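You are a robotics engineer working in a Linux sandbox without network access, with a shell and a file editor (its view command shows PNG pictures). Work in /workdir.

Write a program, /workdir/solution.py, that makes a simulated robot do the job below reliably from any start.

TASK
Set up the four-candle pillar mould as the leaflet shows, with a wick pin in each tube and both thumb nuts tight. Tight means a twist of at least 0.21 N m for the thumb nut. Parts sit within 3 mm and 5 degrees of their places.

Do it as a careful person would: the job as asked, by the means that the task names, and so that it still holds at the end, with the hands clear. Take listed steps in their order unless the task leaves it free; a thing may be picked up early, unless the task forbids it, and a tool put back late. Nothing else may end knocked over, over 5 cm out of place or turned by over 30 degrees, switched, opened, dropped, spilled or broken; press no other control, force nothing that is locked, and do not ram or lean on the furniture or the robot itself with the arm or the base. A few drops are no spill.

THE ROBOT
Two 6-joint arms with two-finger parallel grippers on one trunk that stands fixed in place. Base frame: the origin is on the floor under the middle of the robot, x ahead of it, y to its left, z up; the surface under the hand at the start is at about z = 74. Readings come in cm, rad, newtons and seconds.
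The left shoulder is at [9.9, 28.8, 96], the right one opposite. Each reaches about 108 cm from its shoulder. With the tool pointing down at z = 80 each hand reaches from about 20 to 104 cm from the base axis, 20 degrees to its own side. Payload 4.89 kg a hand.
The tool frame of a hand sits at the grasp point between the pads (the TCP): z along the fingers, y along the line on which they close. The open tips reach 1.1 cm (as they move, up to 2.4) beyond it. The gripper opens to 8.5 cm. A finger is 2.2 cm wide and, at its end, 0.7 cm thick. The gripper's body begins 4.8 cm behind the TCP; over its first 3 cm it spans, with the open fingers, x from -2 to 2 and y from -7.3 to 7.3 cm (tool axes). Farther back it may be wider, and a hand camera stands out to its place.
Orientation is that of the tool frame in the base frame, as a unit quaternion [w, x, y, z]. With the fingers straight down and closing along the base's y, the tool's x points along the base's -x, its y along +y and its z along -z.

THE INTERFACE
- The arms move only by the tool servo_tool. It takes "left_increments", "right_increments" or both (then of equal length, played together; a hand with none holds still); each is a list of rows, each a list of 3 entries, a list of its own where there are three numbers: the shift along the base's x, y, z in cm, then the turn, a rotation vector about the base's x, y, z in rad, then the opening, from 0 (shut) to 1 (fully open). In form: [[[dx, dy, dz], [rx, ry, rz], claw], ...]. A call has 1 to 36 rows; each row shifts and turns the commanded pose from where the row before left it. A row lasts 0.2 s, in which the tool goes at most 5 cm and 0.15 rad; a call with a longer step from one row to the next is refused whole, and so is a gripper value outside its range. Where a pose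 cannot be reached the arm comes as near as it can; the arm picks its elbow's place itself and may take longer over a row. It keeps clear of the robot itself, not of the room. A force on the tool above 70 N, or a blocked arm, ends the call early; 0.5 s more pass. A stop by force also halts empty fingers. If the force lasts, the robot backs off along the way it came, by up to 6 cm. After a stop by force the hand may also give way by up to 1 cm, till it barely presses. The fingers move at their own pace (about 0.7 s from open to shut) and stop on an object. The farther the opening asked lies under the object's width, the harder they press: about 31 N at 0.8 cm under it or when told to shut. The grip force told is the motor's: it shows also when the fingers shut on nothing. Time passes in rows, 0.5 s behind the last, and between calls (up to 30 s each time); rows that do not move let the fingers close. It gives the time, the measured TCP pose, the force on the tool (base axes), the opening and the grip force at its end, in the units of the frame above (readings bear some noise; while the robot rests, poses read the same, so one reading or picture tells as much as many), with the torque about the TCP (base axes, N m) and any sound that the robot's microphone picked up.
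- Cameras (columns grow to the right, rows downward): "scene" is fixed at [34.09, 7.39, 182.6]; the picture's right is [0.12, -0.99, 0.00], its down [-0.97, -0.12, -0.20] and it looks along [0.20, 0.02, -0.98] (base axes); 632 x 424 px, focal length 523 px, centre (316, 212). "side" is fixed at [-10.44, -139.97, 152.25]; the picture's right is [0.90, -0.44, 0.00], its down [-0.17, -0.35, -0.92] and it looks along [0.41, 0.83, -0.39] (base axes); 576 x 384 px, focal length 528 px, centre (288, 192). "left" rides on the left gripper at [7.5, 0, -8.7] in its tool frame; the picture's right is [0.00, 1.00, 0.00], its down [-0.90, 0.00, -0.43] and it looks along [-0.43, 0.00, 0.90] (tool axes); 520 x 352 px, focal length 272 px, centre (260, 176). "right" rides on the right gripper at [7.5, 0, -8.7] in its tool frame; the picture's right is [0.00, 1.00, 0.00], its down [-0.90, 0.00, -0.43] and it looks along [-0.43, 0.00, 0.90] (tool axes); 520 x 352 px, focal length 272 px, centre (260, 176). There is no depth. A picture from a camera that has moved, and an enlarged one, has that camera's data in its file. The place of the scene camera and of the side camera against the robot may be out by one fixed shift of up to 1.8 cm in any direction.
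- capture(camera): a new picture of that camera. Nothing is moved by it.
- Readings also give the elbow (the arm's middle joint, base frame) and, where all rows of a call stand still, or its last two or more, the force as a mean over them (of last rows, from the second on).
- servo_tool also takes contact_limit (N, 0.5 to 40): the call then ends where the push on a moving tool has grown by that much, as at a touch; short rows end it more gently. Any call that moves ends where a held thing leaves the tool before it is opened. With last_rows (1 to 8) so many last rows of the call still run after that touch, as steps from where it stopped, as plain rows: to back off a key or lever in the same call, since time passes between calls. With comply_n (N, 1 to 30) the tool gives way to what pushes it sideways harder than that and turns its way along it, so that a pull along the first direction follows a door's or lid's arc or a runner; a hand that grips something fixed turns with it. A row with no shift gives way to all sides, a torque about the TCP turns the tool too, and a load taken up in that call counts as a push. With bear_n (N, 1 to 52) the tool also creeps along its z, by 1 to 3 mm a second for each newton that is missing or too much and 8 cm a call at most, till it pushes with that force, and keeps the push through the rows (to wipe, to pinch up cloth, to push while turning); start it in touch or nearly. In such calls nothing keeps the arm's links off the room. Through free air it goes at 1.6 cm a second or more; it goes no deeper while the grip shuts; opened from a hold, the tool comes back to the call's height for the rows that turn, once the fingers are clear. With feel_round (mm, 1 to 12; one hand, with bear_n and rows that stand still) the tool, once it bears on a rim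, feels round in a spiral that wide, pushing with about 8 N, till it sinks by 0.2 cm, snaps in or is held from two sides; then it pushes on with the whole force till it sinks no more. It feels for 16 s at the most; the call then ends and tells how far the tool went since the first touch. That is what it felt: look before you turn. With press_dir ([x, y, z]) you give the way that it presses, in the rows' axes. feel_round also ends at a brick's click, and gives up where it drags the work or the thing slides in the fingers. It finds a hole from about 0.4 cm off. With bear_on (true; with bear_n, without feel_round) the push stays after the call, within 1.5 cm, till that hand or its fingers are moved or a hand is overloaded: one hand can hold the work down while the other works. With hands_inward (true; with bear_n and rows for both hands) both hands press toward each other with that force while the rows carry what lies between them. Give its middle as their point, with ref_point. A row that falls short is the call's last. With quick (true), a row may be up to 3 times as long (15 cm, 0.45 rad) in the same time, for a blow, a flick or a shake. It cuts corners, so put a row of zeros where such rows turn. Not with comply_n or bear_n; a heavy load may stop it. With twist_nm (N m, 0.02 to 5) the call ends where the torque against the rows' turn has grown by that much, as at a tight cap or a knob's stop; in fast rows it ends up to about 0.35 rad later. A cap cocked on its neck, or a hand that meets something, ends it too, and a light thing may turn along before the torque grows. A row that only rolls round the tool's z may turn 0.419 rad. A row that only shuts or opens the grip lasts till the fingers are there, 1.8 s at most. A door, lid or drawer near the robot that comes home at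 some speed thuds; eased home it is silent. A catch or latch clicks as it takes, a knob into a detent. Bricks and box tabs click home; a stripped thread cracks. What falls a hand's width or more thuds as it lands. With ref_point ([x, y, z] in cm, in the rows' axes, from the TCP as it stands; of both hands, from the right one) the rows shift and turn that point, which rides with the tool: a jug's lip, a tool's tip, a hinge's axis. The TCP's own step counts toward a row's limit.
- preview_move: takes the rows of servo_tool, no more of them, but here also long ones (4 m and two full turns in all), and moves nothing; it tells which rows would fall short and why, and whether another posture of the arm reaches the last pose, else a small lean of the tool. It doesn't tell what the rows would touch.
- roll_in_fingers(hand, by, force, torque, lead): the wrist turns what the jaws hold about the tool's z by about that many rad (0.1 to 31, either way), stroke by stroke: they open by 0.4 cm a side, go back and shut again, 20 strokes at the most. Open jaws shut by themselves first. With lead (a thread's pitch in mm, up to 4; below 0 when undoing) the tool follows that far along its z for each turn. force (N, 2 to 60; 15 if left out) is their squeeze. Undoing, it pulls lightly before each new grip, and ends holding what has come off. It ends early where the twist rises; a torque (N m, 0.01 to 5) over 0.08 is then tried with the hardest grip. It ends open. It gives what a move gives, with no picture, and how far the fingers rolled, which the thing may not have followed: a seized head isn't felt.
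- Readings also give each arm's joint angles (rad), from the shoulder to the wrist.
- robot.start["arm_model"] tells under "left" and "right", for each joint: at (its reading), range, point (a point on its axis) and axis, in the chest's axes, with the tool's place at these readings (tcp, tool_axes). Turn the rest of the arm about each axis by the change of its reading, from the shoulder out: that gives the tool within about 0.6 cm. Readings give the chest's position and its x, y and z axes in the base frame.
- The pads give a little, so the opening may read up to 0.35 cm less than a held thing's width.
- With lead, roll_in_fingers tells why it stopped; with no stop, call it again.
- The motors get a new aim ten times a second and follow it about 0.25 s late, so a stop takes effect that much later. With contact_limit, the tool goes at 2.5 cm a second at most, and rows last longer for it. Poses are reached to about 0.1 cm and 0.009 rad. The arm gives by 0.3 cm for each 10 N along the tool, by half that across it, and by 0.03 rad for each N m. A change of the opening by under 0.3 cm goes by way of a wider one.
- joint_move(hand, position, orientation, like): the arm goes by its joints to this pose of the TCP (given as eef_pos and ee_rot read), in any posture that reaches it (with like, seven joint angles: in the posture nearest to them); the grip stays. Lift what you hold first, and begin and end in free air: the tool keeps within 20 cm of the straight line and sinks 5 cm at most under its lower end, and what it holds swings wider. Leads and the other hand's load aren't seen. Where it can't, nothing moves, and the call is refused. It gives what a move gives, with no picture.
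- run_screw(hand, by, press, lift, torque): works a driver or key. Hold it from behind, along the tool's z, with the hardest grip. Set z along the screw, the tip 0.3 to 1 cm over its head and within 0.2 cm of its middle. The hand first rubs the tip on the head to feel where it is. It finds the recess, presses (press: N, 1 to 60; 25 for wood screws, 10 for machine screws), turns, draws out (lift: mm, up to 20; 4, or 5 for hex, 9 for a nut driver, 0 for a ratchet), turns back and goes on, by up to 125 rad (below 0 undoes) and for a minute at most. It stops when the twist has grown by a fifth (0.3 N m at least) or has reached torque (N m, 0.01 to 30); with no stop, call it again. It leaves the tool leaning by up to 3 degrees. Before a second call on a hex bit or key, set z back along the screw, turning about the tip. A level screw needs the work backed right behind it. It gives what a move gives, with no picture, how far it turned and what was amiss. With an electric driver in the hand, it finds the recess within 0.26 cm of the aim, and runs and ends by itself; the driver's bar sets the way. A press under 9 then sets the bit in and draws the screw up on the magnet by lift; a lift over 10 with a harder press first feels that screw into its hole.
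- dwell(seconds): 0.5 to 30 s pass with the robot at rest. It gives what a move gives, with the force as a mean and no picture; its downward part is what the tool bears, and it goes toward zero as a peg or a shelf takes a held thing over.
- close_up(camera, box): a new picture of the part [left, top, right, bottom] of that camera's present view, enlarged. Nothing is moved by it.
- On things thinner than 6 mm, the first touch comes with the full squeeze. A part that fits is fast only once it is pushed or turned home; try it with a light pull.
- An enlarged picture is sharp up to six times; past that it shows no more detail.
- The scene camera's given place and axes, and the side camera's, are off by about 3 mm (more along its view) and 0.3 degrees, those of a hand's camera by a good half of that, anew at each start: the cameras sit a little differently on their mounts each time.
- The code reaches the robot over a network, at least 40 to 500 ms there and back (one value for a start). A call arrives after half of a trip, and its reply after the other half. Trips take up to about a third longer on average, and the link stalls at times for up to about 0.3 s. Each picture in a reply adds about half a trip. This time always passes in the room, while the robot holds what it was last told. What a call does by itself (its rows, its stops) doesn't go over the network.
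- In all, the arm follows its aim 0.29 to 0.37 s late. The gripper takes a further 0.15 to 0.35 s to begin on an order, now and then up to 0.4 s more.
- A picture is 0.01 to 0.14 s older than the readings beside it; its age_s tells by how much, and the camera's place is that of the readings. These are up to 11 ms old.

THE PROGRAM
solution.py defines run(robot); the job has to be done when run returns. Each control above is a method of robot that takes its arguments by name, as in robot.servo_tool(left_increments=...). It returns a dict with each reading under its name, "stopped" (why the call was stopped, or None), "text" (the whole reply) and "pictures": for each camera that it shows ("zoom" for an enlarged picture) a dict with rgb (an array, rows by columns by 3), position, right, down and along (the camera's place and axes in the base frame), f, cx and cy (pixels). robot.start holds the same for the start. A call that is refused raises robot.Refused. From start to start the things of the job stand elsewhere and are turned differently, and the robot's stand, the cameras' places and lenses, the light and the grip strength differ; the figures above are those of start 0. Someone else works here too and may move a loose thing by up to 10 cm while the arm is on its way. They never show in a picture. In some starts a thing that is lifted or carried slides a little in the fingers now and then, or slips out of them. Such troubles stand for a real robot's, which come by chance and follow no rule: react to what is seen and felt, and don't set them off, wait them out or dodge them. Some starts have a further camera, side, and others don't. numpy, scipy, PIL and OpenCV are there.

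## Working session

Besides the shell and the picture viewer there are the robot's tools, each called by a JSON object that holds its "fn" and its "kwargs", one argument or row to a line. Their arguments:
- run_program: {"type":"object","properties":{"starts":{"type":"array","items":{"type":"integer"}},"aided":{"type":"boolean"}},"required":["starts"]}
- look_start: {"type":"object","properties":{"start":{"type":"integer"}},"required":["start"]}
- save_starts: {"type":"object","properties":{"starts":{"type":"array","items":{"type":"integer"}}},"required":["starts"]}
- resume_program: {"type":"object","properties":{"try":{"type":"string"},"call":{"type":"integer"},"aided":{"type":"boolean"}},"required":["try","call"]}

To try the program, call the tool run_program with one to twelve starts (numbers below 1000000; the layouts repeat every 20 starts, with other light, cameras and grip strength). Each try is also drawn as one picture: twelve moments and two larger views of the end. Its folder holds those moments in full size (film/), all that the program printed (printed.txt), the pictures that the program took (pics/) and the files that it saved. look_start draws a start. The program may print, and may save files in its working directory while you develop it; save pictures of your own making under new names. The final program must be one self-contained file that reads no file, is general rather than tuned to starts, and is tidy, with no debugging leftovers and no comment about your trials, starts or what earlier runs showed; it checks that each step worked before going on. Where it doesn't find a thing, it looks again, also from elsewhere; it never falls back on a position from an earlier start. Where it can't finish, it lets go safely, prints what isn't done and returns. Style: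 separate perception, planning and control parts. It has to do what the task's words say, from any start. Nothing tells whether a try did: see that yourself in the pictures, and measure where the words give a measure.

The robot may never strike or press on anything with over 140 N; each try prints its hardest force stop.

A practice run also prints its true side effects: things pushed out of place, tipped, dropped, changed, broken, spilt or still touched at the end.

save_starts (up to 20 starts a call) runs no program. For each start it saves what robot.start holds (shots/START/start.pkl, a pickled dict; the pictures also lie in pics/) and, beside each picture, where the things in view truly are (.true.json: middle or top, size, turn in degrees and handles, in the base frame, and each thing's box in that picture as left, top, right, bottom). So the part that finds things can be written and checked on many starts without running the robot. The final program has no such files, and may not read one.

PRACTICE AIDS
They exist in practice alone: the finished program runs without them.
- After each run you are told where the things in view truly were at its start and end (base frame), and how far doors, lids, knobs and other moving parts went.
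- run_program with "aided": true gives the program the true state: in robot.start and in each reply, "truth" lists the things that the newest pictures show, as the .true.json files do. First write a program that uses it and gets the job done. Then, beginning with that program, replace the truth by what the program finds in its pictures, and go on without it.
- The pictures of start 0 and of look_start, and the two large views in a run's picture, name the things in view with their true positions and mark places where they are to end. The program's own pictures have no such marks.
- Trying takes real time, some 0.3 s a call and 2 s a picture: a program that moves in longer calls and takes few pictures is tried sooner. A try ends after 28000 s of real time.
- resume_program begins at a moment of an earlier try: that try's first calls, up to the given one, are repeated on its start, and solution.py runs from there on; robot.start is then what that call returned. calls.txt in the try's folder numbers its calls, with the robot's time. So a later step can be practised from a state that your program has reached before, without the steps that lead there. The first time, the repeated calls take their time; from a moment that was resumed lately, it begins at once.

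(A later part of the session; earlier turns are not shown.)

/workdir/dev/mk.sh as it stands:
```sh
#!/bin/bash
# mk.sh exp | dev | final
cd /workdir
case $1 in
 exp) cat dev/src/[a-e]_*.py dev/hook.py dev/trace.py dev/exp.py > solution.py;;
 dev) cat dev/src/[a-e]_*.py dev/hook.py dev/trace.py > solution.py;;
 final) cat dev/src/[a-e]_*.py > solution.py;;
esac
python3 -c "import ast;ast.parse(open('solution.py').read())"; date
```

```bash
cd /workdir/dev && cat src/a_model.py src/c_plan.py
```

```text
"""Sets up the four-candle pillar mould in the order of its leaflet.

Wick pins, seals, tubes, pouring trough, spacer sleeves, thumb nuts. Lengths are in cm and
angles in rad, in the robot's base frame. The file has four parts: the shapes of the kit and
of the gripper, perception, planning, and control.
"""
from dataclasses import dataclass, field, replace
from functools import cached_property
from itertools import chain, product

import cv2
import numpy as np
from scipy import ndimage
from scipy.spatial import cKDTree
from scipy.spatial.transform import Rotation

# =============================================================================================
# Shapes
# =============================================================================================

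UP = np.array([0.0, 0.0, 1.0])
POINTING_DOWN = Rotation.from_quat([0, 1, 0, 0])


def unit(v):
    return v / np.linalg.norm(v, axis=-1, keepdims=True)


def flat_distance(a, b):
    return float(np.hypot(a[0] - b[0], a[1] - b[1]))


def wrapped(angle):
    return (angle + np.pi) % (2 * np.pi) - np.pi


def rotation_between(a, b):
    normal = np.cross(a, b)
    return normal / max(np.linalg.norm(normal), 1e-9) * np.arccos(np.clip(a @ b, -1, 1))


def spokes(count):
    angles = np.linspace(0, 2 * np.pi, count, endpoint=False)
    return np.c_[np.cos(angles), np.sin(angles), np.zeros(count)]


def box_corners(low, high):
    return np.array([[x, y, z] for x in (low[0], high[0]) for y in (low[1], high[1])
                     for z in (low[2], high[2])])


@dataclass(eq=False)
class Pose:
    """A place and three axes (columns).

    For the TCP, yaw 0 has the camera on the robot's side, and a tilt above 0 raises the camera.
    """
    position: np.ndarray
    axes: np.ndarray = field(default_factory=lambda: np.eye(3))

    @classmethod
    def of_tool(cls, position, yaw=0.0, tilt=0.0, roll=0.0):
        rotation = Rotation.from_euler("ZYX", [yaw, tilt, roll]) * POINTING_DOWN
        return cls(np.array(position, float), rotation.as_matrix())

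    @property
    def tool_angles(self):
        return (Rotation.from_matrix(self.axes) * POINTING_DOWN.inv()).as_euler("ZYX")

    @property
    def axis(self):
        return self.axes[:, 2]

    @property
    def heading(self):
        return float(np.arctan2(self.axes[1, 0], self.axes[0, 0]))

    def world(self, local):
        return self.position + np.asarray(local, float) @ self.axes.T

    def local(self, world):
        return (np.asarray(world, float) - self.position) @ self.axes

    def shifted(self, shift):
        return replace(self, position=self.position + shift)

    def at_height(self, z):
        return self.shifted((z - self.position[2]) * UP)

    def turned(self, turn, about):
        matrix = Rotation.from_rotvec(turn).as_matrix()
        return replace(self, position=about + matrix @ (self.position - about), axes=matrix @ self.axes)

    def relative_to(self, frame):
        return replace(self, position=frame.local(self.position), axes=frame.axes.T @ self.axes)

    def carried_by(self, frame):
        return replace(self, position=frame.world(self.position), axes=frame.axes @ self.axes)


# ---- the kit --------------------------------------------------------------------------------

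TABLE = 74.0
BASE_TOP = TABLE + 1.6
STUD_TOP = TABLE + 15.05
PIN_TOP = TABLE + 13.9
SOCKETS = (-8.1, -2.7, 2.7, 8.1)
STUDS = (-12.8, 12.8)
TROUGH_FLOOR, TROUGH_WALLS, TROUGH_HOLE, EAR_HOLE = 0.9, 21.8, 1.6, 0.46


@dataclass(frozen=True, eq=False)
class Kind:
    """One kind of part, in a frame at the middle of its underside, with z up."""
    name: str
    colour: str
    frusta: tuple = ()        # lower radius, upper radius, lower height, upper height, x
    plate: tuple = ()         # length, width, height
    walls: tuple = ()         # length, width, height
    reversible: bool = False  # both ends are alike
    rings: tuple = ()         # sharp circles seen from above: radius, height, +1 if brighter inside
    under_rings: tuple = ()   # those seen when it is upside down
    channel: int = 0          # the colour channel in which the rings stand out
    least_score: float = 0.0  # the share of the rings that shows when it stands on the table
    width: float = 0.0        # where the fingers hold it when it stands
    tips: float = 0.0         # height of the finger tips then
    stretches: tuple = ()     # where they can hold it when it has fallen: from, to, width
    lean: float = 0.1         # from how far aslant it still settles on its end
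    places: tuple = ()        # where it goes, along the base
    entry: float = 0.0        # height of its underside when it first meets what it goes onto
    seat: float = 0.0         # height of its underside when it is home

    @cached_property
    def hulls(self):
        """The corner points of each convex piece."""
        return ([box_corners((-x / 2, -y / 2, 0), (x / 2, y / 2, z))
                 for x, y, z in filter(None, (self.plate, self.walls))]
                + [np.vstack([r0 * spokes(24) + [x, 0, z0], r1 * spokes(24) + [x, 0, z1]])
                   for r0, r1, z0, z1, x in self.frusta])

    @cached_property
    def surface(self):
        def steps(low, high):
            return np.linspace(low, high, int((high - low) / 0.7) + 2)

        def face(x, y, z):
            return np.stack(np.meshgrid(steps(-x / 2, x / 2), steps(-y / 2, y / 2), z), -1)[:, :, 0]

        points = [np.interp(z, (z0, z1), (r0, r1)) * spokes(12) + [x, 0, z]
                  for r0, r1, z0, z1, x in self.frusta for z in steps(z0, z1)]
        if self.plate:
            points += list(face(*self.plate))
        if self.walls:
            top = face(*self.walls)
            points += [top[0], top[-1], top[:, 0], top[:, -1]]
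        return np.vstack(points)

    @cached_property
    def height(self):
        return float(self.surface[:, 2].max())

    @cached_property
    def radius(self):
        return float(self.surface[:, 0].max())


BASE = Kind("base", "bright", plate=(29.6, 8.6, BASE_TOP - TABLE),
            frusta=tuple((0.4, 0.4, BASE_TOP - TABLE, STUD_TOP - TABLE, x) for x in STUDS))
PIN = Kind("wick pin", "bright", frusta=((1.1, 1.1, 0, 0.8, 0), (0.15, 0.15, 0.8, 13.2, 0)),
           rings=((1.1, 0.8, 1),), channel=0, least_score=0.75,
           width=0.3, tips=10.4, stretches=((3.5, 5.5, 0.3), (10.2, 12.2, 0.3)), lean=0.3,
           places=SOCKETS, entry=BASE_TOP, seat=BASE_TOP - 0.9)
SEAL = Kind("seal", "red",
            frusta=((2.2, 2.2, 0, 0.8, 0), (1.68, 1.68, 0.8, 1.6, 0), (1.68, 1.46, 1.6, 2.0, 0)),
            rings=((1.46, 2.0, 1), (0.91, 2.0, -1)), under_rings=((2.2, 0, 1), (0.5, 0, -1)),
            channel=0, least_score=0.35,
            width=3.35, tips=0.95, stretches=((0, 0.8, 4.4),), lean=0.8,
            places=SOCKETS, entry=PIN_TOP, seat=BASE_TOP)
TUBE = Kind("tube", "blue", frusta=((2.0, 2.0, 0, 9.0, 0),), reversible=True,
            rings=((1.99, 9.0, 1), (1.70, 9.0, -1)), channel=2, least_score=0.35,
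            width=4.0, tips=6.6, stretches=((3.8, 5.8, 4.0), (6.4, 8.4, 4.0)), lean=0.22,
            places=SOCKETS, entry=BASE_TOP + 2.0, seat=BASE_TOP + 0.8)
TROUGH = Kind("pouring trough", "bright", plate=(28.6, 5.4, TROUGH_FLOOR), walls=(TROUGH_WALLS, 5.4, 2.2),
              least_score=0.45, width=5.4, tips=0.6, places=(0.0,), entry=STUD_TOP, seat=TABLE + 11.02)
SPACER = Kind("spacer sleeve", "dark", frusta=((0.95, 0.95, 0, 2.0, 0),), reversible=True,
              rings=((0.95, 2.0, -1), (0.44, 1.9, -1)), channel=1, least_score=0.3,
              width=1.9, tips=0.6, stretches=((0, 2.0, 1.9),), lean=0.45,
              places=STUDS, entry=STUD_TOP, seat=TROUGH.seat + TROUGH_FLOOR)
NUT = Kind("thumb nut", "yellow", frusta=((0.9, 0.9, 0, 0.5, 0), (1.5, 1.5, 0.5, 1.6, 0)),
           rings=((1.43, 1.6, 1), (0.43, 1.6, -1)), under_rings=((0.9, 0, 1), (0.43, 0, -1)),
           channel=0, least_score=0.6,
           width=3.0, tips=0.4, stretches=((0.5, 1.6, 3.0),), lean=0.45,
           places=STUDS, entry=STUD_TOP, seat=SPACER.seat + 2.0)
ROUND_KINDS = (PIN, SEAL, TUBE, SPACER, NUT)
LEAFLET_ORDER = (PIN, SEAL, TUBE, TROUGH, SPACER, NUT)


@dataclass(eq=False)
class Part(Pose):
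    """A part at some pose, with a score for how well a picture bears that out.

    A stray is one that was found by its outline in several views, as it lay after a fall.
    """
    kind: Kind = None
    score: float = 0.0
    stray: bool = False

    @classmethod
    def level(cls, kind, x, y, heading=0.0, z=TABLE, score=0.0):
        return cls(np.array([x, y, z]), Rotation.from_rotvec(heading * UP).as_matrix(), kind, score)

    @property
    def slant(self):
        return float(np.arccos(np.clip(self.axis[2], -1, 1)))

    @property
    def stands_on_table(self):
        return self.slant < 0.01 and self.position[2] < TABLE + 0.01

    @property
    def middle(self):
        return self.at(self.kind.height / 2)

    @property
    def lowest(self):
        return float(np.vstack(self.hulls())[:, 2].min())

    def at(self, height):
        return self.position + height * self.axis

    def flipped(self):
        return self.turned(np.pi * self.axes[:, 0], self.middle)

    def aimed(self, axis, about):
        """The part, turned the short way till it points along this axis."""
        return self.turned(rotation_between(self.axis, axis), about)

    def hulls(self):
        return [self.world(hull) for hull in self.kind.hulls]

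    def surface(self):
        return self.world(self.kind.surface)


def seated(kind, place, base):
    """A part as it sits when it is home on this base."""
    return Part(base.world([place, 0, kind.seat - TABLE]), base.axes, kind)


def hulls_of(parts):
    return [hull for part in parts for hull in part.hulls()]


# ---- the gripper ----------------------------------------------------------------------------

CAMERA_AT = np.array([7.52, 0.03, -8.73])
CAMERA_AXES = np.array([[0.0, 1.0, 0.0], [-0.9027, 0.0, -0.4302], [-0.4302, 0.0, 0.9027]]).T
FULL_GAP = 8.5
PALM = 4.8
BODY_BOXES = np.array([[[-2.0, -4.3, -10.5], [2.0, 4.3, -PALM]],     # the body
                       [[-4.5, -4.5, -30.0], [4.5, 4.5, -10.3]],     # the wrist
                       [[3.5, -1.4, -13.0], [10.0, 1.4, -8.6]],      # the camera
                       [[-5.6, -1.6, -12.6], [-3.0, 1.6, -8.6]]])    # the box opposite to it
BODY_CORNERS = np.vstack([box_corners(*box) for box in BODY_BOXES])


def tip_reach(gap):
    """How far the finger tips stand beyond the TCP at this opening."""
    return float(np.interp(gap, (0, 2.1, 3.4, 4.7, 6.0, 7.3, 8.5),
                           (2.4, 2.39, 2.3, 2.14, 1.88, 1.53, 1.08)))


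def tip_height(pose, gap):
    """The height of the finger tips' lowest corner."""
    return float(pose.world([[x, 0, tip_reach(gap)] for x in (-1.1, 1.1)])[:, 2].min())


def finger_boxes(gap):
    """Both fingers with their links, as boxes (low corner, high corner) in the tool frame."""
    tip, pad = tip_reach(gap), gap / 2
    link = max(6.7, pad + 3.05)
    one = np.array([[[-1.1, pad, tip - 3.8], [1.1, pad + 0.72, tip]],
                    [[-1.1, pad, tip - 4.0], [1.1, pad + 1.3, tip - 0.55]],
                    [[-1.95, pad, tip - 5.6], [1.95, pad + 1.8, tip - 3.8]],
                    [[-1.5, pad, tip - 5.6], [1.5, pad + 3.5, tip - 4.2]],
                    [[-1.95, pad, tip - 7.2], [1.95, (pad + 3.5 + link) / 2, tip - 5.6]],
                    [[-1.95, 1.0, -9.0], [1.95, link, tip - 7.2]]])
    return np.concatenate([one, np.sort(one * [1, -1, 1], axis=1)])


def gripper_boxes(gap):
    return np.concatenate([finger_boxes(gap), BODY_BOXES])


# =============================================================================================
# Planning
# =============================================================================================

SAFE_LEVEL = STUD_TOP + 1.9
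ARM_LENGTH, ARM_OFFSET, WRIST_LENGTH, TOOL_LENGTH, HOUSING = 83.7, 13.4, 10.0, 24.2, 6.5
YAWS = np.radians(np.arange(-120, 121, 15))
TILTS = np.radians(np.arange(-60, 61, 7.5))


# ---- reach and paths ------------------------------------------------------------------------

def spare_reach(shoulder, pose):
    """By how much the arm falls short of being stretched out at this pose."""
    wrist = pose.position - TOOL_LENGTH * pose.axis - shoulder
    out = np.sqrt(max(wrist[:2] @ wrist[:2] - ARM_OFFSET ** 2, 0))
    lean = np.arctan2(pose.axis[:2] @ unit(wrist[:2]), -pose.axis[2])
    return ARM_LENGTH - np.hypot(out - WRIST_LENGTH * np.cos(lean),
                                 wrist[2] - WRIST_LENGTH * np.sin(lean))


def within_reach(shoulder, pose, spare=1.5):
    """The pose, drawn toward the shoulder as far as the arm needs."""
    for _ in range(3):
        lack = max(spare - spare_reach(shoulder, pose), 0)
        pose = pose.shifted(lack * unit((shoulder - pose.position) * [1, 1, 0]))
    return pose


def viewpoint(target, distance, yaw=0.0, tilt=0.0, off_axis=0.15):
    """The pose from which the camera has the target in the part of its view above the fingers."""
    pose = Pose.of_tool(np.zeros(3), yaw, tilt)
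    sight = CAMERA_AXES @ [0, -np.sin(off_axis), np.cos(off_axis)]
    return pose.shifted(target - pose.world(CAMERA_AT + distance * sight))


def aloft(pose, held=None):
    """The pose straight above or below, at which the hand and its load pass over everything."""
    lowest = tip_height(pose, 0) - 0.3
    if held:
        lowest = min(lowest, held.carried_by(pose).lowest)
    return pose.shifted((SAFE_LEVEL - lowest) * UP)


def beside(pose, base, coming_from):
    """A stop next to the base, so that a part passes over no more of the mould than it has to."""
    back = unit(np.cross(base.axes[:, 0], UP) * np.sign(base.axes[1, 0]))
    return pose.shifted((9 if (coming_from - base.position) @ back > 5 else -15) * back)


def poses_between(start, goal, shares, winding=0.0):
    """Poses on the straight way; winding is the whole turns in the start's yaw."""
    angles = start.tool_angles + [winding, 0, 0]
    return [Pose.of_tool(start.position + s * (goal.position - start.position),
                         *(angles + s * (goal.tool_angles - angles))) for s in shares]


def rows_through(poses, opening):
    return [[(b.position - a.position).tolist(),
             Rotation.from_matrix(b.axes @ a.axes.T).as_rotvec().tolist(), opening]
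            for a, b in zip(poses, poses[1:])]


def path_rows(start, goal, opening, stride, winding=0.0):
    """Rows along a straight line, starting and ending gently."""
    turn = np.abs(goal.tool_angles - start.tool_angles - [winding, 0, 0]).sum()
    steps = max(np.linalg.norm(goal.position - start.position) / stride, turn / 0.14)
    ease = [0.3, 0.7] if steps > 1.5 else [0.5] if steps > 0.4 else []
    weights = ease + [1.0] * int(np.ceil(max(steps - 2 * sum(ease), 0 if ease else 1))) + ease[::-1]
    shares = np.r_[0, np.cumsum(weights)] / sum(weights)
    return rows_through(poses_between(start, goal, shares, winding), opening)


# ---- room round the hand --------------------------------------------------------------------

def clearance(pose, boxes, obstacles):
    """The least distance, up to 2 cm, from the obstacles to these boxes of the gripper."""
    points = pose.local(obstacles)
    near = points[((points > boxes[:, 0].min(0) - 2) & (points < boxes[:, 1].max(0) + 2)).all(axis=1)]
    outside = np.maximum(boxes[:, None, 0] - near, near - boxes[:, None, 1])
    distance = np.linalg.norm(np.maximum(outside, 0), axis=2) + np.minimum(outside.max(axis=2), 0)
    return float(distance.min(initial=2))


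def clears_table(pose):
    return pose.world(BODY_CORNERS)[:, 2].min() > TABLE + 2.2


def wrist_housings(shoulder, pose):
    """The middles of the three housings between the gripper and the forearm."""
    first = pose.position - TOOL_LENGTH * pose.axis
    outward, radial = np.sign(shoulder[1]), (first - shoulder) * [1, 1, 0]
    swing = np.arcsin(min(ARM_OFFSET / np.linalg.norm(radial), 1))
    ahead = Rotation.from_rotvec(outward * swing * UP).apply(unit(radial))
    lean = np.arctan2(pose.axis @ ahead, -pose.axis[2])
    second = first - WRIST_LENGTH * (np.cos(lean) * ahead + np.sin(lean) * UP)
    return np.array([first, second, second + 12.7 * outward * np.cross(UP, ahead)])


def arm_room(shoulder, pose, base, obstacles):
    """How much room a leaning hand leaves: in the arm's reach, and round its wrist.

    The leaflet leans back from behind the parts, and a wall stands left of the table.
    """
    housings = wrist_housings(shoulder, pose)
    x, y, z = (housings - base.position).T
    apart = np.linalg.norm(housings[:, None] - obstacles, axis=2).min()
    free = min(apart, z.min(), ((z - x + 19) / np.sqrt(2)).min(), 72 - y.max()) - HOUSING - 1
    return min(free, spare_reach(shoulder, pose) - 1, spare_reach(shoulder, aloft(pose)) - 1)


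# ---- taking a part --------------------------------------------------------------------------

@dataclass
class Grasp:
    part: Part
    pose: Pose
    width: float
    gap: float
    room: float
    merit: float = 0.0


def yaws_along(heading):
    """The yaws within the wrist's range at which the jaws close across this direction."""
    return [yaw for yaw in (wrapped(heading), wrapped(heading + np.pi)) if abs(yaw) < 2.1]


def plan_grasp(part, obstacles):
    """The way to take a standing part from above that leaves the most room round the gripper."""
    kind = part.kind
    centre = part.at(kind.tips + tip_reach(kind.width))
    grasps = []
    for yaw, margin in product(yaws_along(part.heading) if kind is TROUGH else YAWS[1:-1], (1.8, 0.9)):
        pose, gap = Pose.of_tool(centre, yaw), kind.width + margin
        room = clearance(pose, gripper_boxes(gap), obstacles)
        grasps.append(Grasp(part, pose, kind.width, gap, room,
                            min(room, 1.2) + 0.4 * margin - 0.1 * abs(yaw)))
    return max(grasps, key=lambda grasp: grasp.merit)


def stray_poses(part):
    """Poses at which the pads have a fair bite of a fallen part, each with its width and that bite."""
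    floor = part.lowest + 0.2
    yaws = YAWS if abs(part.axis[2]) > 0.96 else yaws_along(np.arctan2(part.axis[1], part.axis[0]))
    for (low, high, width), yaw, tilt, depth in product(part.kind.stretches, yaws, TILTS, (0.85, 0.35)):
        pose = Pose.of_tool(np.zeros(3), yaw, tilt)
        pose = pose.shifted(part.at((low + high) / 2) - pose.world((tip_reach(width) - depth) * UP))
        pose = pose.shifted(max(floor - tip_height(pose, width), 0) * UP)
        x, _, z = pose.local([part.at(height) for height in np.linspace(low, high, 11)]).T
        bite = (high - low) * np.mean((np.abs(x) < 1.0) & (z < tip_reach(width) - 0.15))
        if bite > 0.4 and clears_table(pose) and clearance(pose, BODY_BOXES, part.surface()) > 0.5:
            yield pose, width, min(bite, 1.2) + 0.6 * depth


def plan_rescues(part, bench, shoulders):
    """Ways to take a fallen part, with the hand for each; first those that get it most upright."""
    obstacles = bench.obstacles(part)
    obstacles = obstacles[obstacles[:, 2] > part.lowest + 0.25]
    ways = [part, part.flipped()] if part.kind.reversible else [part]
    options, slants = [], {}
    for way in (way for way in ways if len(ways) == 1 or way.axis[2] > -0.5):
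        for pose, width, hold in stray_poses(way):
            held, tilt = in_fingers(way, pose), pose.tool_angles[1]
            key = (round(held.slant, 2), *np.round(held.position, 1), np.sign(held.axis[0]))
            if key not in slants:
                slants[key] = min([slant for slant, _ in resting_tilts(held, width)] + [np.pi])
            arm_rooms = {side: arm_room(shoulder, pose, bench.base, obstacles)
                         for side, shoulder in shoulders.items()}
            for margin in (2.4, 1.0):
                room = clearance(pose, gripper_boxes(width + margin), obstacles)
                for side, other in arm_rooms.items():
                    least = min(room, other)
                    merit = (2 * min(least, 0.8) - 20 * (least < 0.1) - 2 * max(slants[key], 0.1) + hold
                             + 0.3 * margin - 0.5 * tilt ** 2 - 0.1 * abs(pose.tool_angles[0])
                             + 0.02 * min(other, 10))
                    options.append((side, Grasp(way, pose, width, width + margin, least, merit)))
    return sorted(options, key=lambda option: -option[1].merit)


def in_fingers(part, pose):
    """A part in the tool frame once the jaws have shut: they centre it and turn it along the pads."""
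    held = part.relative_to(pose)
    if part.kind is TROUGH:
        held = held.turned(-wrapped(2 * held.heading) / 2 * UP, held.position)
    gripped = held.at((1.5 * UP - held.position) @ held.axis)
    return held.aimed(unit(held.axis * [1, 0, 1]), gripped).shifted([0, -gripped[1], 0])


def in_the_way(grasp, bench):
    """The loose part that leaves this grasp no room, if there is one."""
    others = [part for part in bench.loose if flat_distance(part.middle, grasp.part.middle) > 0.1]
    rooms = [clearance(grasp.pose, gripper_boxes(grasp.gap), part.surface()) for part in others]
    return others[int(np.argmin(rooms))] if min(rooms, default=1) < 0.1 else None


# ---- setting a part down on the table -------------------------------------------------------

def touching_table(held, gap, spot, yaw, tilt):
    """The pose at which the held part, or else a finger tip, meets the table at this spot."""
    pose = Pose.of_tool(np.zeros(3), yaw, tilt)
    part = held.carried_by(pose)
    return pose.shifted(np.r_[spot[:2] - part.middle[:2], TABLE - min(part.lowest, tip_height(pose, gap))])


def resting_tilts(held, gap):
    """The tilts at which a held part can be let go on its end or its side; the most upright first.

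    Each comes with how far the part is then from standing.
    """
    options = []
    for tilt in TILTS:
        pose = touching_table(held, gap, np.zeros(3), 0, tilt)
        slant = held.carried_by(pose).slant
        askew = wrapped(4 * slant) / 4
        if clears_table(pose) and abs(askew) <= held.kind.lean:
            options.append((slant if held.kind in (SEAL, NUT) else slant - askew + abs(askew), tilt))
    return sorted(options)


def plan_set_down(held, gap, bench, shoulder, here):
    """Poses at which to leave the held part in the open, near the base and to this spot; best first."""
    obstacles = bench.obstacles()
    footprints = cKDTree(obstacles[:, :2])
    spots = bench.base.position + [[x, y, 0] for x in range(-17, 15, 2) for y in range(-34, 35, 2)]
    spots = sorted(spots, key=lambda spot: 0.04 * flat_distance(spot, here)
                   - min(footprints.query(spot[:2])[0], 9))[:90:3]
    options = []
    for (slant, tilt), spot, yaw in product(resting_tilts(held, gap)[:2], spots, YAWS[::2]):
        pose = touching_table(held, gap, spot, yaw, tilt)
        part = held.carried_by(pose)
        space = footprints.query(part.surface()[:, :2])[0].min()
        room = min(arm_room(shoulder, pose, bench.base, obstacles), space - 1)
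        if slant > held.kind.lean:
            toward_top = np.sign(part.axis @ [np.cos(yaw), np.sin(yaw), 0])
            next_grasp = Pose.of_tool(part.middle + UP, yaw, 0.8 * toward_top)
            room = min(room, max(arm_room(shoulder, next_grasp, bench.base, obstacles), 0.4))
        if room > 0:
            room = min(room, clearance(pose, gripper_boxes(gap + 1.3), obstacles))
            options.append((2 * min(room, 2) + 0.5 * min(space, 7) - 6 * slant - 0.1 * abs(yaw)
                            - 0.04 * flat_distance(spot, here), room, pose))
    return [pose for _, room, pose in sorted(options, key=lambda option: -option[0]) if room > 0.3]


# ---- putting a part home --------------------------------------------------------------------

def plan_setting(held, target, yaw):
    """The pose of the TCP, near this yaw, that brings a held part onto its target."""
    pose = Pose.of_tool(np.zeros(3), yaw)
    pose = pose.turned(rotation_between(held.carried_by(pose).axis, UP), pose.position)
    if held.kind is TROUGH:
        error = wrapped(2 * (target.heading - held.carried_by(pose).heading)) / 2
        pose = pose.turned(error * UP, pose.position)
    return pose.shifted(target.position - held.carried_by(pose).position)


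def setting_yaw(kind, target, base, present_yaw):
    """The jaws close across the base, clear of the studs, with the camera toward the nearer end.

    A pin is so thin that the camera can stay toward the robot, where it sees the whole base.
    A nut is set on with the wrist wound back, ready to turn it.
    """
    if kind is PIN:
        across = min(yaws_along(base.heading + np.pi / 2), key=abs)
        return across + 0.08 * (target.position - base.position)[1]
    if kind is NUT:
        return 1.3
    if kind is TROUGH:
        return min(yaws_along(base.heading), key=lambda yaw: abs(yaw - present_yaw))
    outward = target.position - base.position
    return max(yaws_along(base.heading), key=lambda yaw: Pose.of_tool(UP, yaw).axes[:, 0] @ outward)


@dataclass
class Move:
    side: str
    grasp: Grasp
    place: float
    spare: float
    merit: float


def choose_move(bench, parts, shoulders, active):
    """Which hand takes which of these parts where: the place that is hardest to serve comes first.

    If the move's spare reach is below zero, no hand reaches both the part and the place.
    """
    kind = parts[0].kind
    grasps = [plan_grasp(part, bench.obstacles(part)) for part in parts]

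    def best_for(place):
        target = seated(kind, place, bench.base)
        moves = []
        for grasp, (side, shoulder) in product(grasps, shoulders.items()):
            held = in_fingers(grasp.part, grasp.pose)
            above = aloft(plan_setting(held, target, grasp.pose.tool_angles[0]), held)
            to_part = spare_reach(shoulder, grasp.pose) - 0.7
            spare = min(to_part, spare_reach(shoulder, above) - 0.7, 7)
            merit = (spare + 3 * min(grasp.room, 1) + 2 * grasp.part.score + (side == active)
                     - 20 * (spare < 0) - 40 * (to_part < 0) - 10 * (grasp.room < 0.1))
            moves.append(Move(side, grasp, place, spare, merit))
        return max(moves, key=lambda move: move.merit)

    return min(map(best_for, bench.open_places(kind)), key=lambda move: move.spare)
```

```bash
cd /workdir/dev && ./mk.sh exp
```

```text
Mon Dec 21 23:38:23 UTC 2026
```

{"fn": "run_program", "kwargs": {
  "starts": [0,3,24,26],
  "aided": true
}}

```text
start 0: the program ran to its end; ended at 1423 s after 744 calls; force stops 1, the hardest at 70 N; side effects: none; picture: runs/018_start0/film.png
truly, at the start (base frame, cm): wick pin middle [46.1, 34.1, 80.6], turned -97.0 degrees; mould seal middle [67.7, 25.4, 75.0], turned -130.0 degrees; mould tube middle [50.9, 3.9, 78.5], turned -105.0 degrees; wick pin middle [53.8, 29.8, 80.6], turned -86.0 degrees; mould seal middle [64.0, 44.8, 75.0], turned -116.0 degrees; mould tube middle [51.1, -7.4, 78.5], turned -176.0 degrees; wick pin middle [58.3, 32.7, 80.6], turned -76.0 degrees; mould seal middle [50.5, 14.8, 75.0], turned 167.0 degrees; mould tube middle [53.9, -36.8, 78.5], turned -24.0 degrees; wick pin middle [54.2, 23.5, 80.6], turned -106.0 degrees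; mould seal middle [79.4, 34.1, 75.0], turned -16.0 degrees; mould tube middle [50.0, -24.1, 78.5], turned -130.0 degrees; pouring trough middle [74.9, -5.8, 75.1], turned -102.0 degrees; spacer sleeve middle [61.0, -30.3, 75.0], turned 26.0 degrees; spacer sleeve middle [63.1, -41.6, 75.0], turned 20.0 degrees; thumb nut middle [50.4, -16.3, 74.8], turned 101.0 degrees
truly, at the end (base frame, cm): wick pin middle [43.6, 41.1, 74.5], turned -167.0 degrees; mould seal middle [67.7, 25.4, 75.0], turned -130.0 degrees; mould tube middle [51.1, 3.3, 78.5], turned -106.0 degrees; wick pin middle [53.8, 29.8, 80.6], turned -86.0 degrees; mould seal middle [64.0, 44.8, 75.0], turned -116.0 degrees; mould tube middle [51.1, -7.4, 78.5], turned -176.0 degrees; wick pin middle [58.3, 32.7, 80.6], turned -76.0 degrees; mould seal middle [49.6, 11.5, 75.0], turned 95.0 degrees; mould tube middle [46.0, -27.9, 78.5], turned 99.0 degrees; wick pin middle [54.2, 23.5, 80.6], turned -106.0 degrees; mould seal middle [79.4, 34.1, 75.0], turned -16.0 degrees; mould tube middle [56.0, -30.5, 78.5], turned -147.0 degrees; pouring trough middle [74.9, -5.8, 75.1], turned -102.0 degrees; spacer sleeve middle [76.2, -30.3, 75.0], turned 20.0 degrees; spacer sleeve middle [63.1, -41.6, 75.0], turned 20.0 degrees; thumb nut middle [50.5, -15.9, 74.8], turned 100.0 degrees
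Trying again: the fingers missed the wick pin.
Trying again: the fingers can't get at the wick pin.
Trying again: the fingers missed the wick pin.
Trying again: the fingers missed the wick pin.
Trying again: the fingers missed the wick pin.
too many steps went wrong
the fingers met something on their way to the thumb nut
Trying again: the fingers missed the seal.
Trying again: the fingers can't get at the seal.
Trying again: the fingers missed the seal.
Trying again: the fingers can't get at the seal.
Trying again: the fingers missed the seal.
too many steps went wrong
Trying again: the fingers missed the spacer sleeve.
Trying again: the fingers can't get at the spacer sleeve.
Trying again: the fingers can't get at the spacer sleeve.
Trying again: the fingers can't get at the spacer sleeve.
too many steps went wrong

start 3: the program ran to its end; ended at 1306 s after 521 calls; force stops 0; side effects: none; picture: runs/018_start3/film.png
truly, at the start (base frame, cm): wick pin middle [50.5, 28.0, 80.6], turned -108.0 degrees; mould seal middle [73.0, 38.5, 75.0], turned -33.0 degrees; mould tube middle [55.6, -7.1, 78.5], turned -127.0 degrees; wick pin middle [49.7, 22.7, 80.6], turned -114.0 degrees; mould seal middle [64.0, 20.9, 75.0], turned 112.0 degrees; mould tube middle [52.8, -36.4, 78.5], turned -160.0 degrees; wick pin middle [60.0, 14.5, 80.6], turned -102.0 degrees; mould seal middle [84.6, 16.9, 75.0], turned 82.0 degrees; mould tube middle [57.7, -24.2, 78.5], turned 87.0 degrees; wick pin middle [60.1, 3.4, 80.6], turned -105.0 degrees; mould seal middle [53.5, 8.0, 75.0], turned -86.0 degrees; mould tube middle [81.5, -24.6, 78.5], turned -46.0 degrees; pouring trough middle [81.7, -3.9, 75.1], turned -72.0 degrees; spacer sleeve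 middle [69.2, -32.8, 75.0], turned 175.0 degrees; spacer sleeve middle [51.7, -49.0, 75.0], turned 34.0 degrees; thumb nut middle [50.4, -20.2, 74.8], turned 174.0 degrees
truly, at the end (base frame, cm): wick pin middle [50.5, 28.0, 80.6], turned -108.0 degrees; mould seal middle [73.0, 38.5, 75.0], turned -33.0 degrees; mould tube middle [55.6, -7.1, 78.5], turned -127.0 degrees; wick pin middle [49.7, 22.7, 80.6], turned -114.0 degrees; mould seal middle [67.2, 10.1, 76.2], turned 66.0 degrees; mould tube middle [52.8, -36.4, 78.5], turned -160.0 degrees; wick pin middle [60.0, 14.5, 80.6], turned -102.0 degrees; mould seal middle [84.6, 16.9, 75.0], turned 82.0 degrees; mould tube middle [57.7, -24.2, 78.5], turned 87.0 degrees; wick pin middle [69.6, 13.8, 74.6], turned 113.0 degrees; mould seal middle [51.0, 8.1, 75.0], turned -46.0 degrees; mould tube middle [79.0, -28.5, 78.5], turned -170.0 degrees; pouring trough middle [81.7, -3.9, 75.1], turned -72.0 degrees; spacer sleeve middle [69.1, -29.8, 75.0], turned -45.0 degrees; spacer sleeve middle [51.7, -49.0, 75.0], turned 34.0 degrees; thumb nut middle [50.4, -20.2, 74.8], turned 174.0 degrees
Trying again: the fingers can't get at the wick pin.
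Trying again: the fingers missed the wick pin.
Trying again: the fingers missed the wick pin.
Trying again: the fingers can't get at the wick pin.
Trying again: the fingers missed the wick pin.
too many steps went wrong
Trying again: the thumb nut slipped out of the fingers.
the spacer sleeve isn't where it was
the fingers met something on their way to the thumb nut

start 24: the program ran to its end; ended at 1170 s after 446 calls; force stops 6, the hardest at 80 N; side effects: none; picture: runs/018_start24/film.png
truly, at the start (base frame, cm): wick pin middle [65.9, 25.8, 80.6], turned -95.0 degrees; mould seal middle [71.3, 33.5, 75.0], turned -10.0 degrees; mould tube middle [62.4, -31.8, 78.5], turned 17.0 degrees; wick pin middle [54.8, 15.1, 80.6], turned -118.0 degrees; mould seal middle [61.6, 8.2, 75.0], turned -3.0 degrees; mould tube middle [83.6, -40.9, 78.5], turned -154.0 degrees; wick pin middle [62.9, 16.0, 80.6], turned -53.0 degrees; mould seal middle [58.6, 39.1, 75.0], turned -113.0 degrees; mould tube middle [58.5, -53.0, 78.5], turned 111.0 degrees; wick pin middle [68.1, 12.8, 80.6], turned -89.0 degrees; mould seal middle [76.9, 18.6, 75.0], turned 8.0 degrees; mould tube middle [88.2, -25.1, 78.5], turned 67.0 degrees; pouring trough middle [88.0, -3.6, 75.1], turned 92.0 degrees; spacer sleeve middle [62.4, -13.7, 75.0], turned -70.0 degrees; spacer sleeve middle [61.3, -0.7, 75.0], turned 68.0 degrees; thumb nut middle [59.2, -22.2, 74.8], turned 26.0 degrees
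truly, at the end (base frame, cm): wick pin middle [73.0, -8.7, 81.3], turned -109.0 degrees; mould seal middle [71.3, 33.5, 75.0], turned -10.0 degrees; mould tube middle [62.4, -31.8, 78.5], turned 17.0 degrees; wick pin middle [73.0, -14.1, 81.3], turned -153.0 degrees; mould seal middle [61.6, 8.2, 75.0], turned -3.0 degrees; mould tube middle [83.6, -40.9, 78.5], turned -154.0 degrees; wick pin middle [73.0, 2.1, 81.3], turned -20.0 degrees; mould seal middle [58.6, 39.1, 75.0], turned -113.0 degrees; mould tube middle [58.5, -53.0, 78.5], turned 111.0 degrees; wick pin middle [73.0, -3.4, 81.3], turned -76.0 degrees; mould seal middle [72.2, -36.5, 75.0], turned 13.0 degrees; mould tube middle [88.2, -25.1, 78.5], turned 67.0 degrees; pouring trough middle [88.0, -3.6, 75.1], turned 92.0 degrees; spacer sleeve middle [62.4, -13.7, 75.0], turned -70.0 degrees; spacer sleeve middle [61.3, -0.7, 75.0], turned 68.0 degrees; thumb nut middle [59.2, -22.2, 74.8], turned 26.0 degrees
Trying again: the seal isn't seen at its place.
Trying again: the arm was stopped on its way.
Trying again: the arm was stopped on its way.
Trying again: the arm was stopped on its way.
Trying again: the arm was stopped on its way.
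Trying again: the arm was stopped on its way.
Trying again: the arm was stopped on its way.
Trying again: the fingers met something on their way to the seal.
Trying again: the arm was stopped on its way.
Trying again: the seal slipped out of the fingers.
Trying again: the fingers missed the seal.
Trying again: the fingers missed the seal.
Stopping: too many steps went wrong. Not done: 4 x seal, 4 x tube, 1 x pouring trough, 2 x spacer sleeve, 2 x thumb nut, tightening the thumb nuts.

start 26: the program ran to its end; ended at 630 s after 272 calls; force stops 10, the hardest at 109 N; side effects: none; picture: runs/018_start26/film.png
truly, at the start (base frame, cm): wick pin middle [57.3, 30.1, 80.6], turned -52.0 degrees; mould seal middle [74.0, 20.3, 75.0], turned -19.0 degrees; mould tube middle [59.9, -25.6, 78.5], turned 76.0 degrees; wick pin middle [61.8, 12.6, 80.6], turned -103.0 degrees; mould seal middle [64.7, 25.6, 75.0], turned 17.0 degrees; mould tube middle [57.1, -4.5, 78.5], turned 139.0 degrees; wick pin middle [52.6, 20.8, 80.6], turned -87.0 degrees; mould seal middle [60.3, 38.5, 75.0], turned 31.0 degrees; mould tube middle [68.5, -30.2, 78.5], turned 7.0 degrees; wick pin middle [55.8, 14.3, 80.6], turned -69.0 degrees; mould seal middle [49.6, 7.7, 75.0], turned -65.0 degrees; mould tube middle [62.9, -53.0, 78.5], turned -55.0 degrees; pouring trough middle [81.8, -9.1, 75.1], turned 104.0 degrees; spacer sleeve middle [50.4, -20.6, 75.0], turned 73.0 degrees; spacer sleeve middle [56.0, 8.0, 75.0], turned 56.0 degrees; thumb nut middle [54.9, -13.1, 74.8], turned 76.0 degrees
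truly, at the end (base frame, cm): wick pin middle [60.2, 4.1, 75.5], turned 127.0 degrees; mould seal middle [74.0, 20.3, 75.0], turned -19.0 degrees; mould tube middle [59.9, -25.6, 78.5], turned 76.0 degrees; wick pin middle [68.0, -8.7, 81.3], turned -125.0 degrees; mould seal middle [64.7, 25.6, 75.0], turned 17.0 degrees; mould tube middle [57.1, -4.5, 78.5], turned 139.0 degrees; wick pin middle [68.0, -3.3, 81.3], turned -70.0 degrees; mould seal middle [60.3, 38.5, 75.0], turned 31.0 degrees; mould tube middle [68.5, -30.2, 78.5], turned 7.0 degrees; wick pin middle [68.0, -14.1, 81.3], turned -106.0 degrees; mould seal middle [49.6, 7.7, 75.0], turned -65.0 degrees; mould tube middle [62.9, -53.0, 78.5], turned -55.0 degrees; pouring trough middle [81.8, -9.1, 75.1], turned 104.0 degrees; spacer sleeve middle [50.4, -20.6, 75.0], turned 73.0 degrees; spacer sleeve middle [56.0, 8.0, 75.0], turned 56.0 degrees; thumb nut middle [54.9, -13.1, 74.8], turned 76.0 degrees
Trying again: the wick pin slipped out of the fingers.
Trying again: the wick pin slipped out of the fingers.
Trying again: the wick pin slipped out of the fingers.
Trying again: the fingers can't get at the wick pin.
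Trying again: the fingers missed the wick pin.
Trying again: the arm was stopped on its way.
Trying again: the arm was stopped on its way.
Trying again: the arm was stopped on its way.
Trying again: the arm was stopped on its way.
Trying again: the arm was stopped on its way.
Trying again: the arm was stopped on its way.
Trying again: the arm was stopped on its way.
Trying again: the arm was stopped on its way.
Trying again: the arm was stopped on its way.
Trying again: the arm was stopped on its way.
Stopping: too many steps went wrong. Not done: 1 x wick pin, 4 x seal, 4 x tube, 1 x pouring trough, 2 x spacer sleeve, 2 x thumb nut, tightening the thumb nuts.
```

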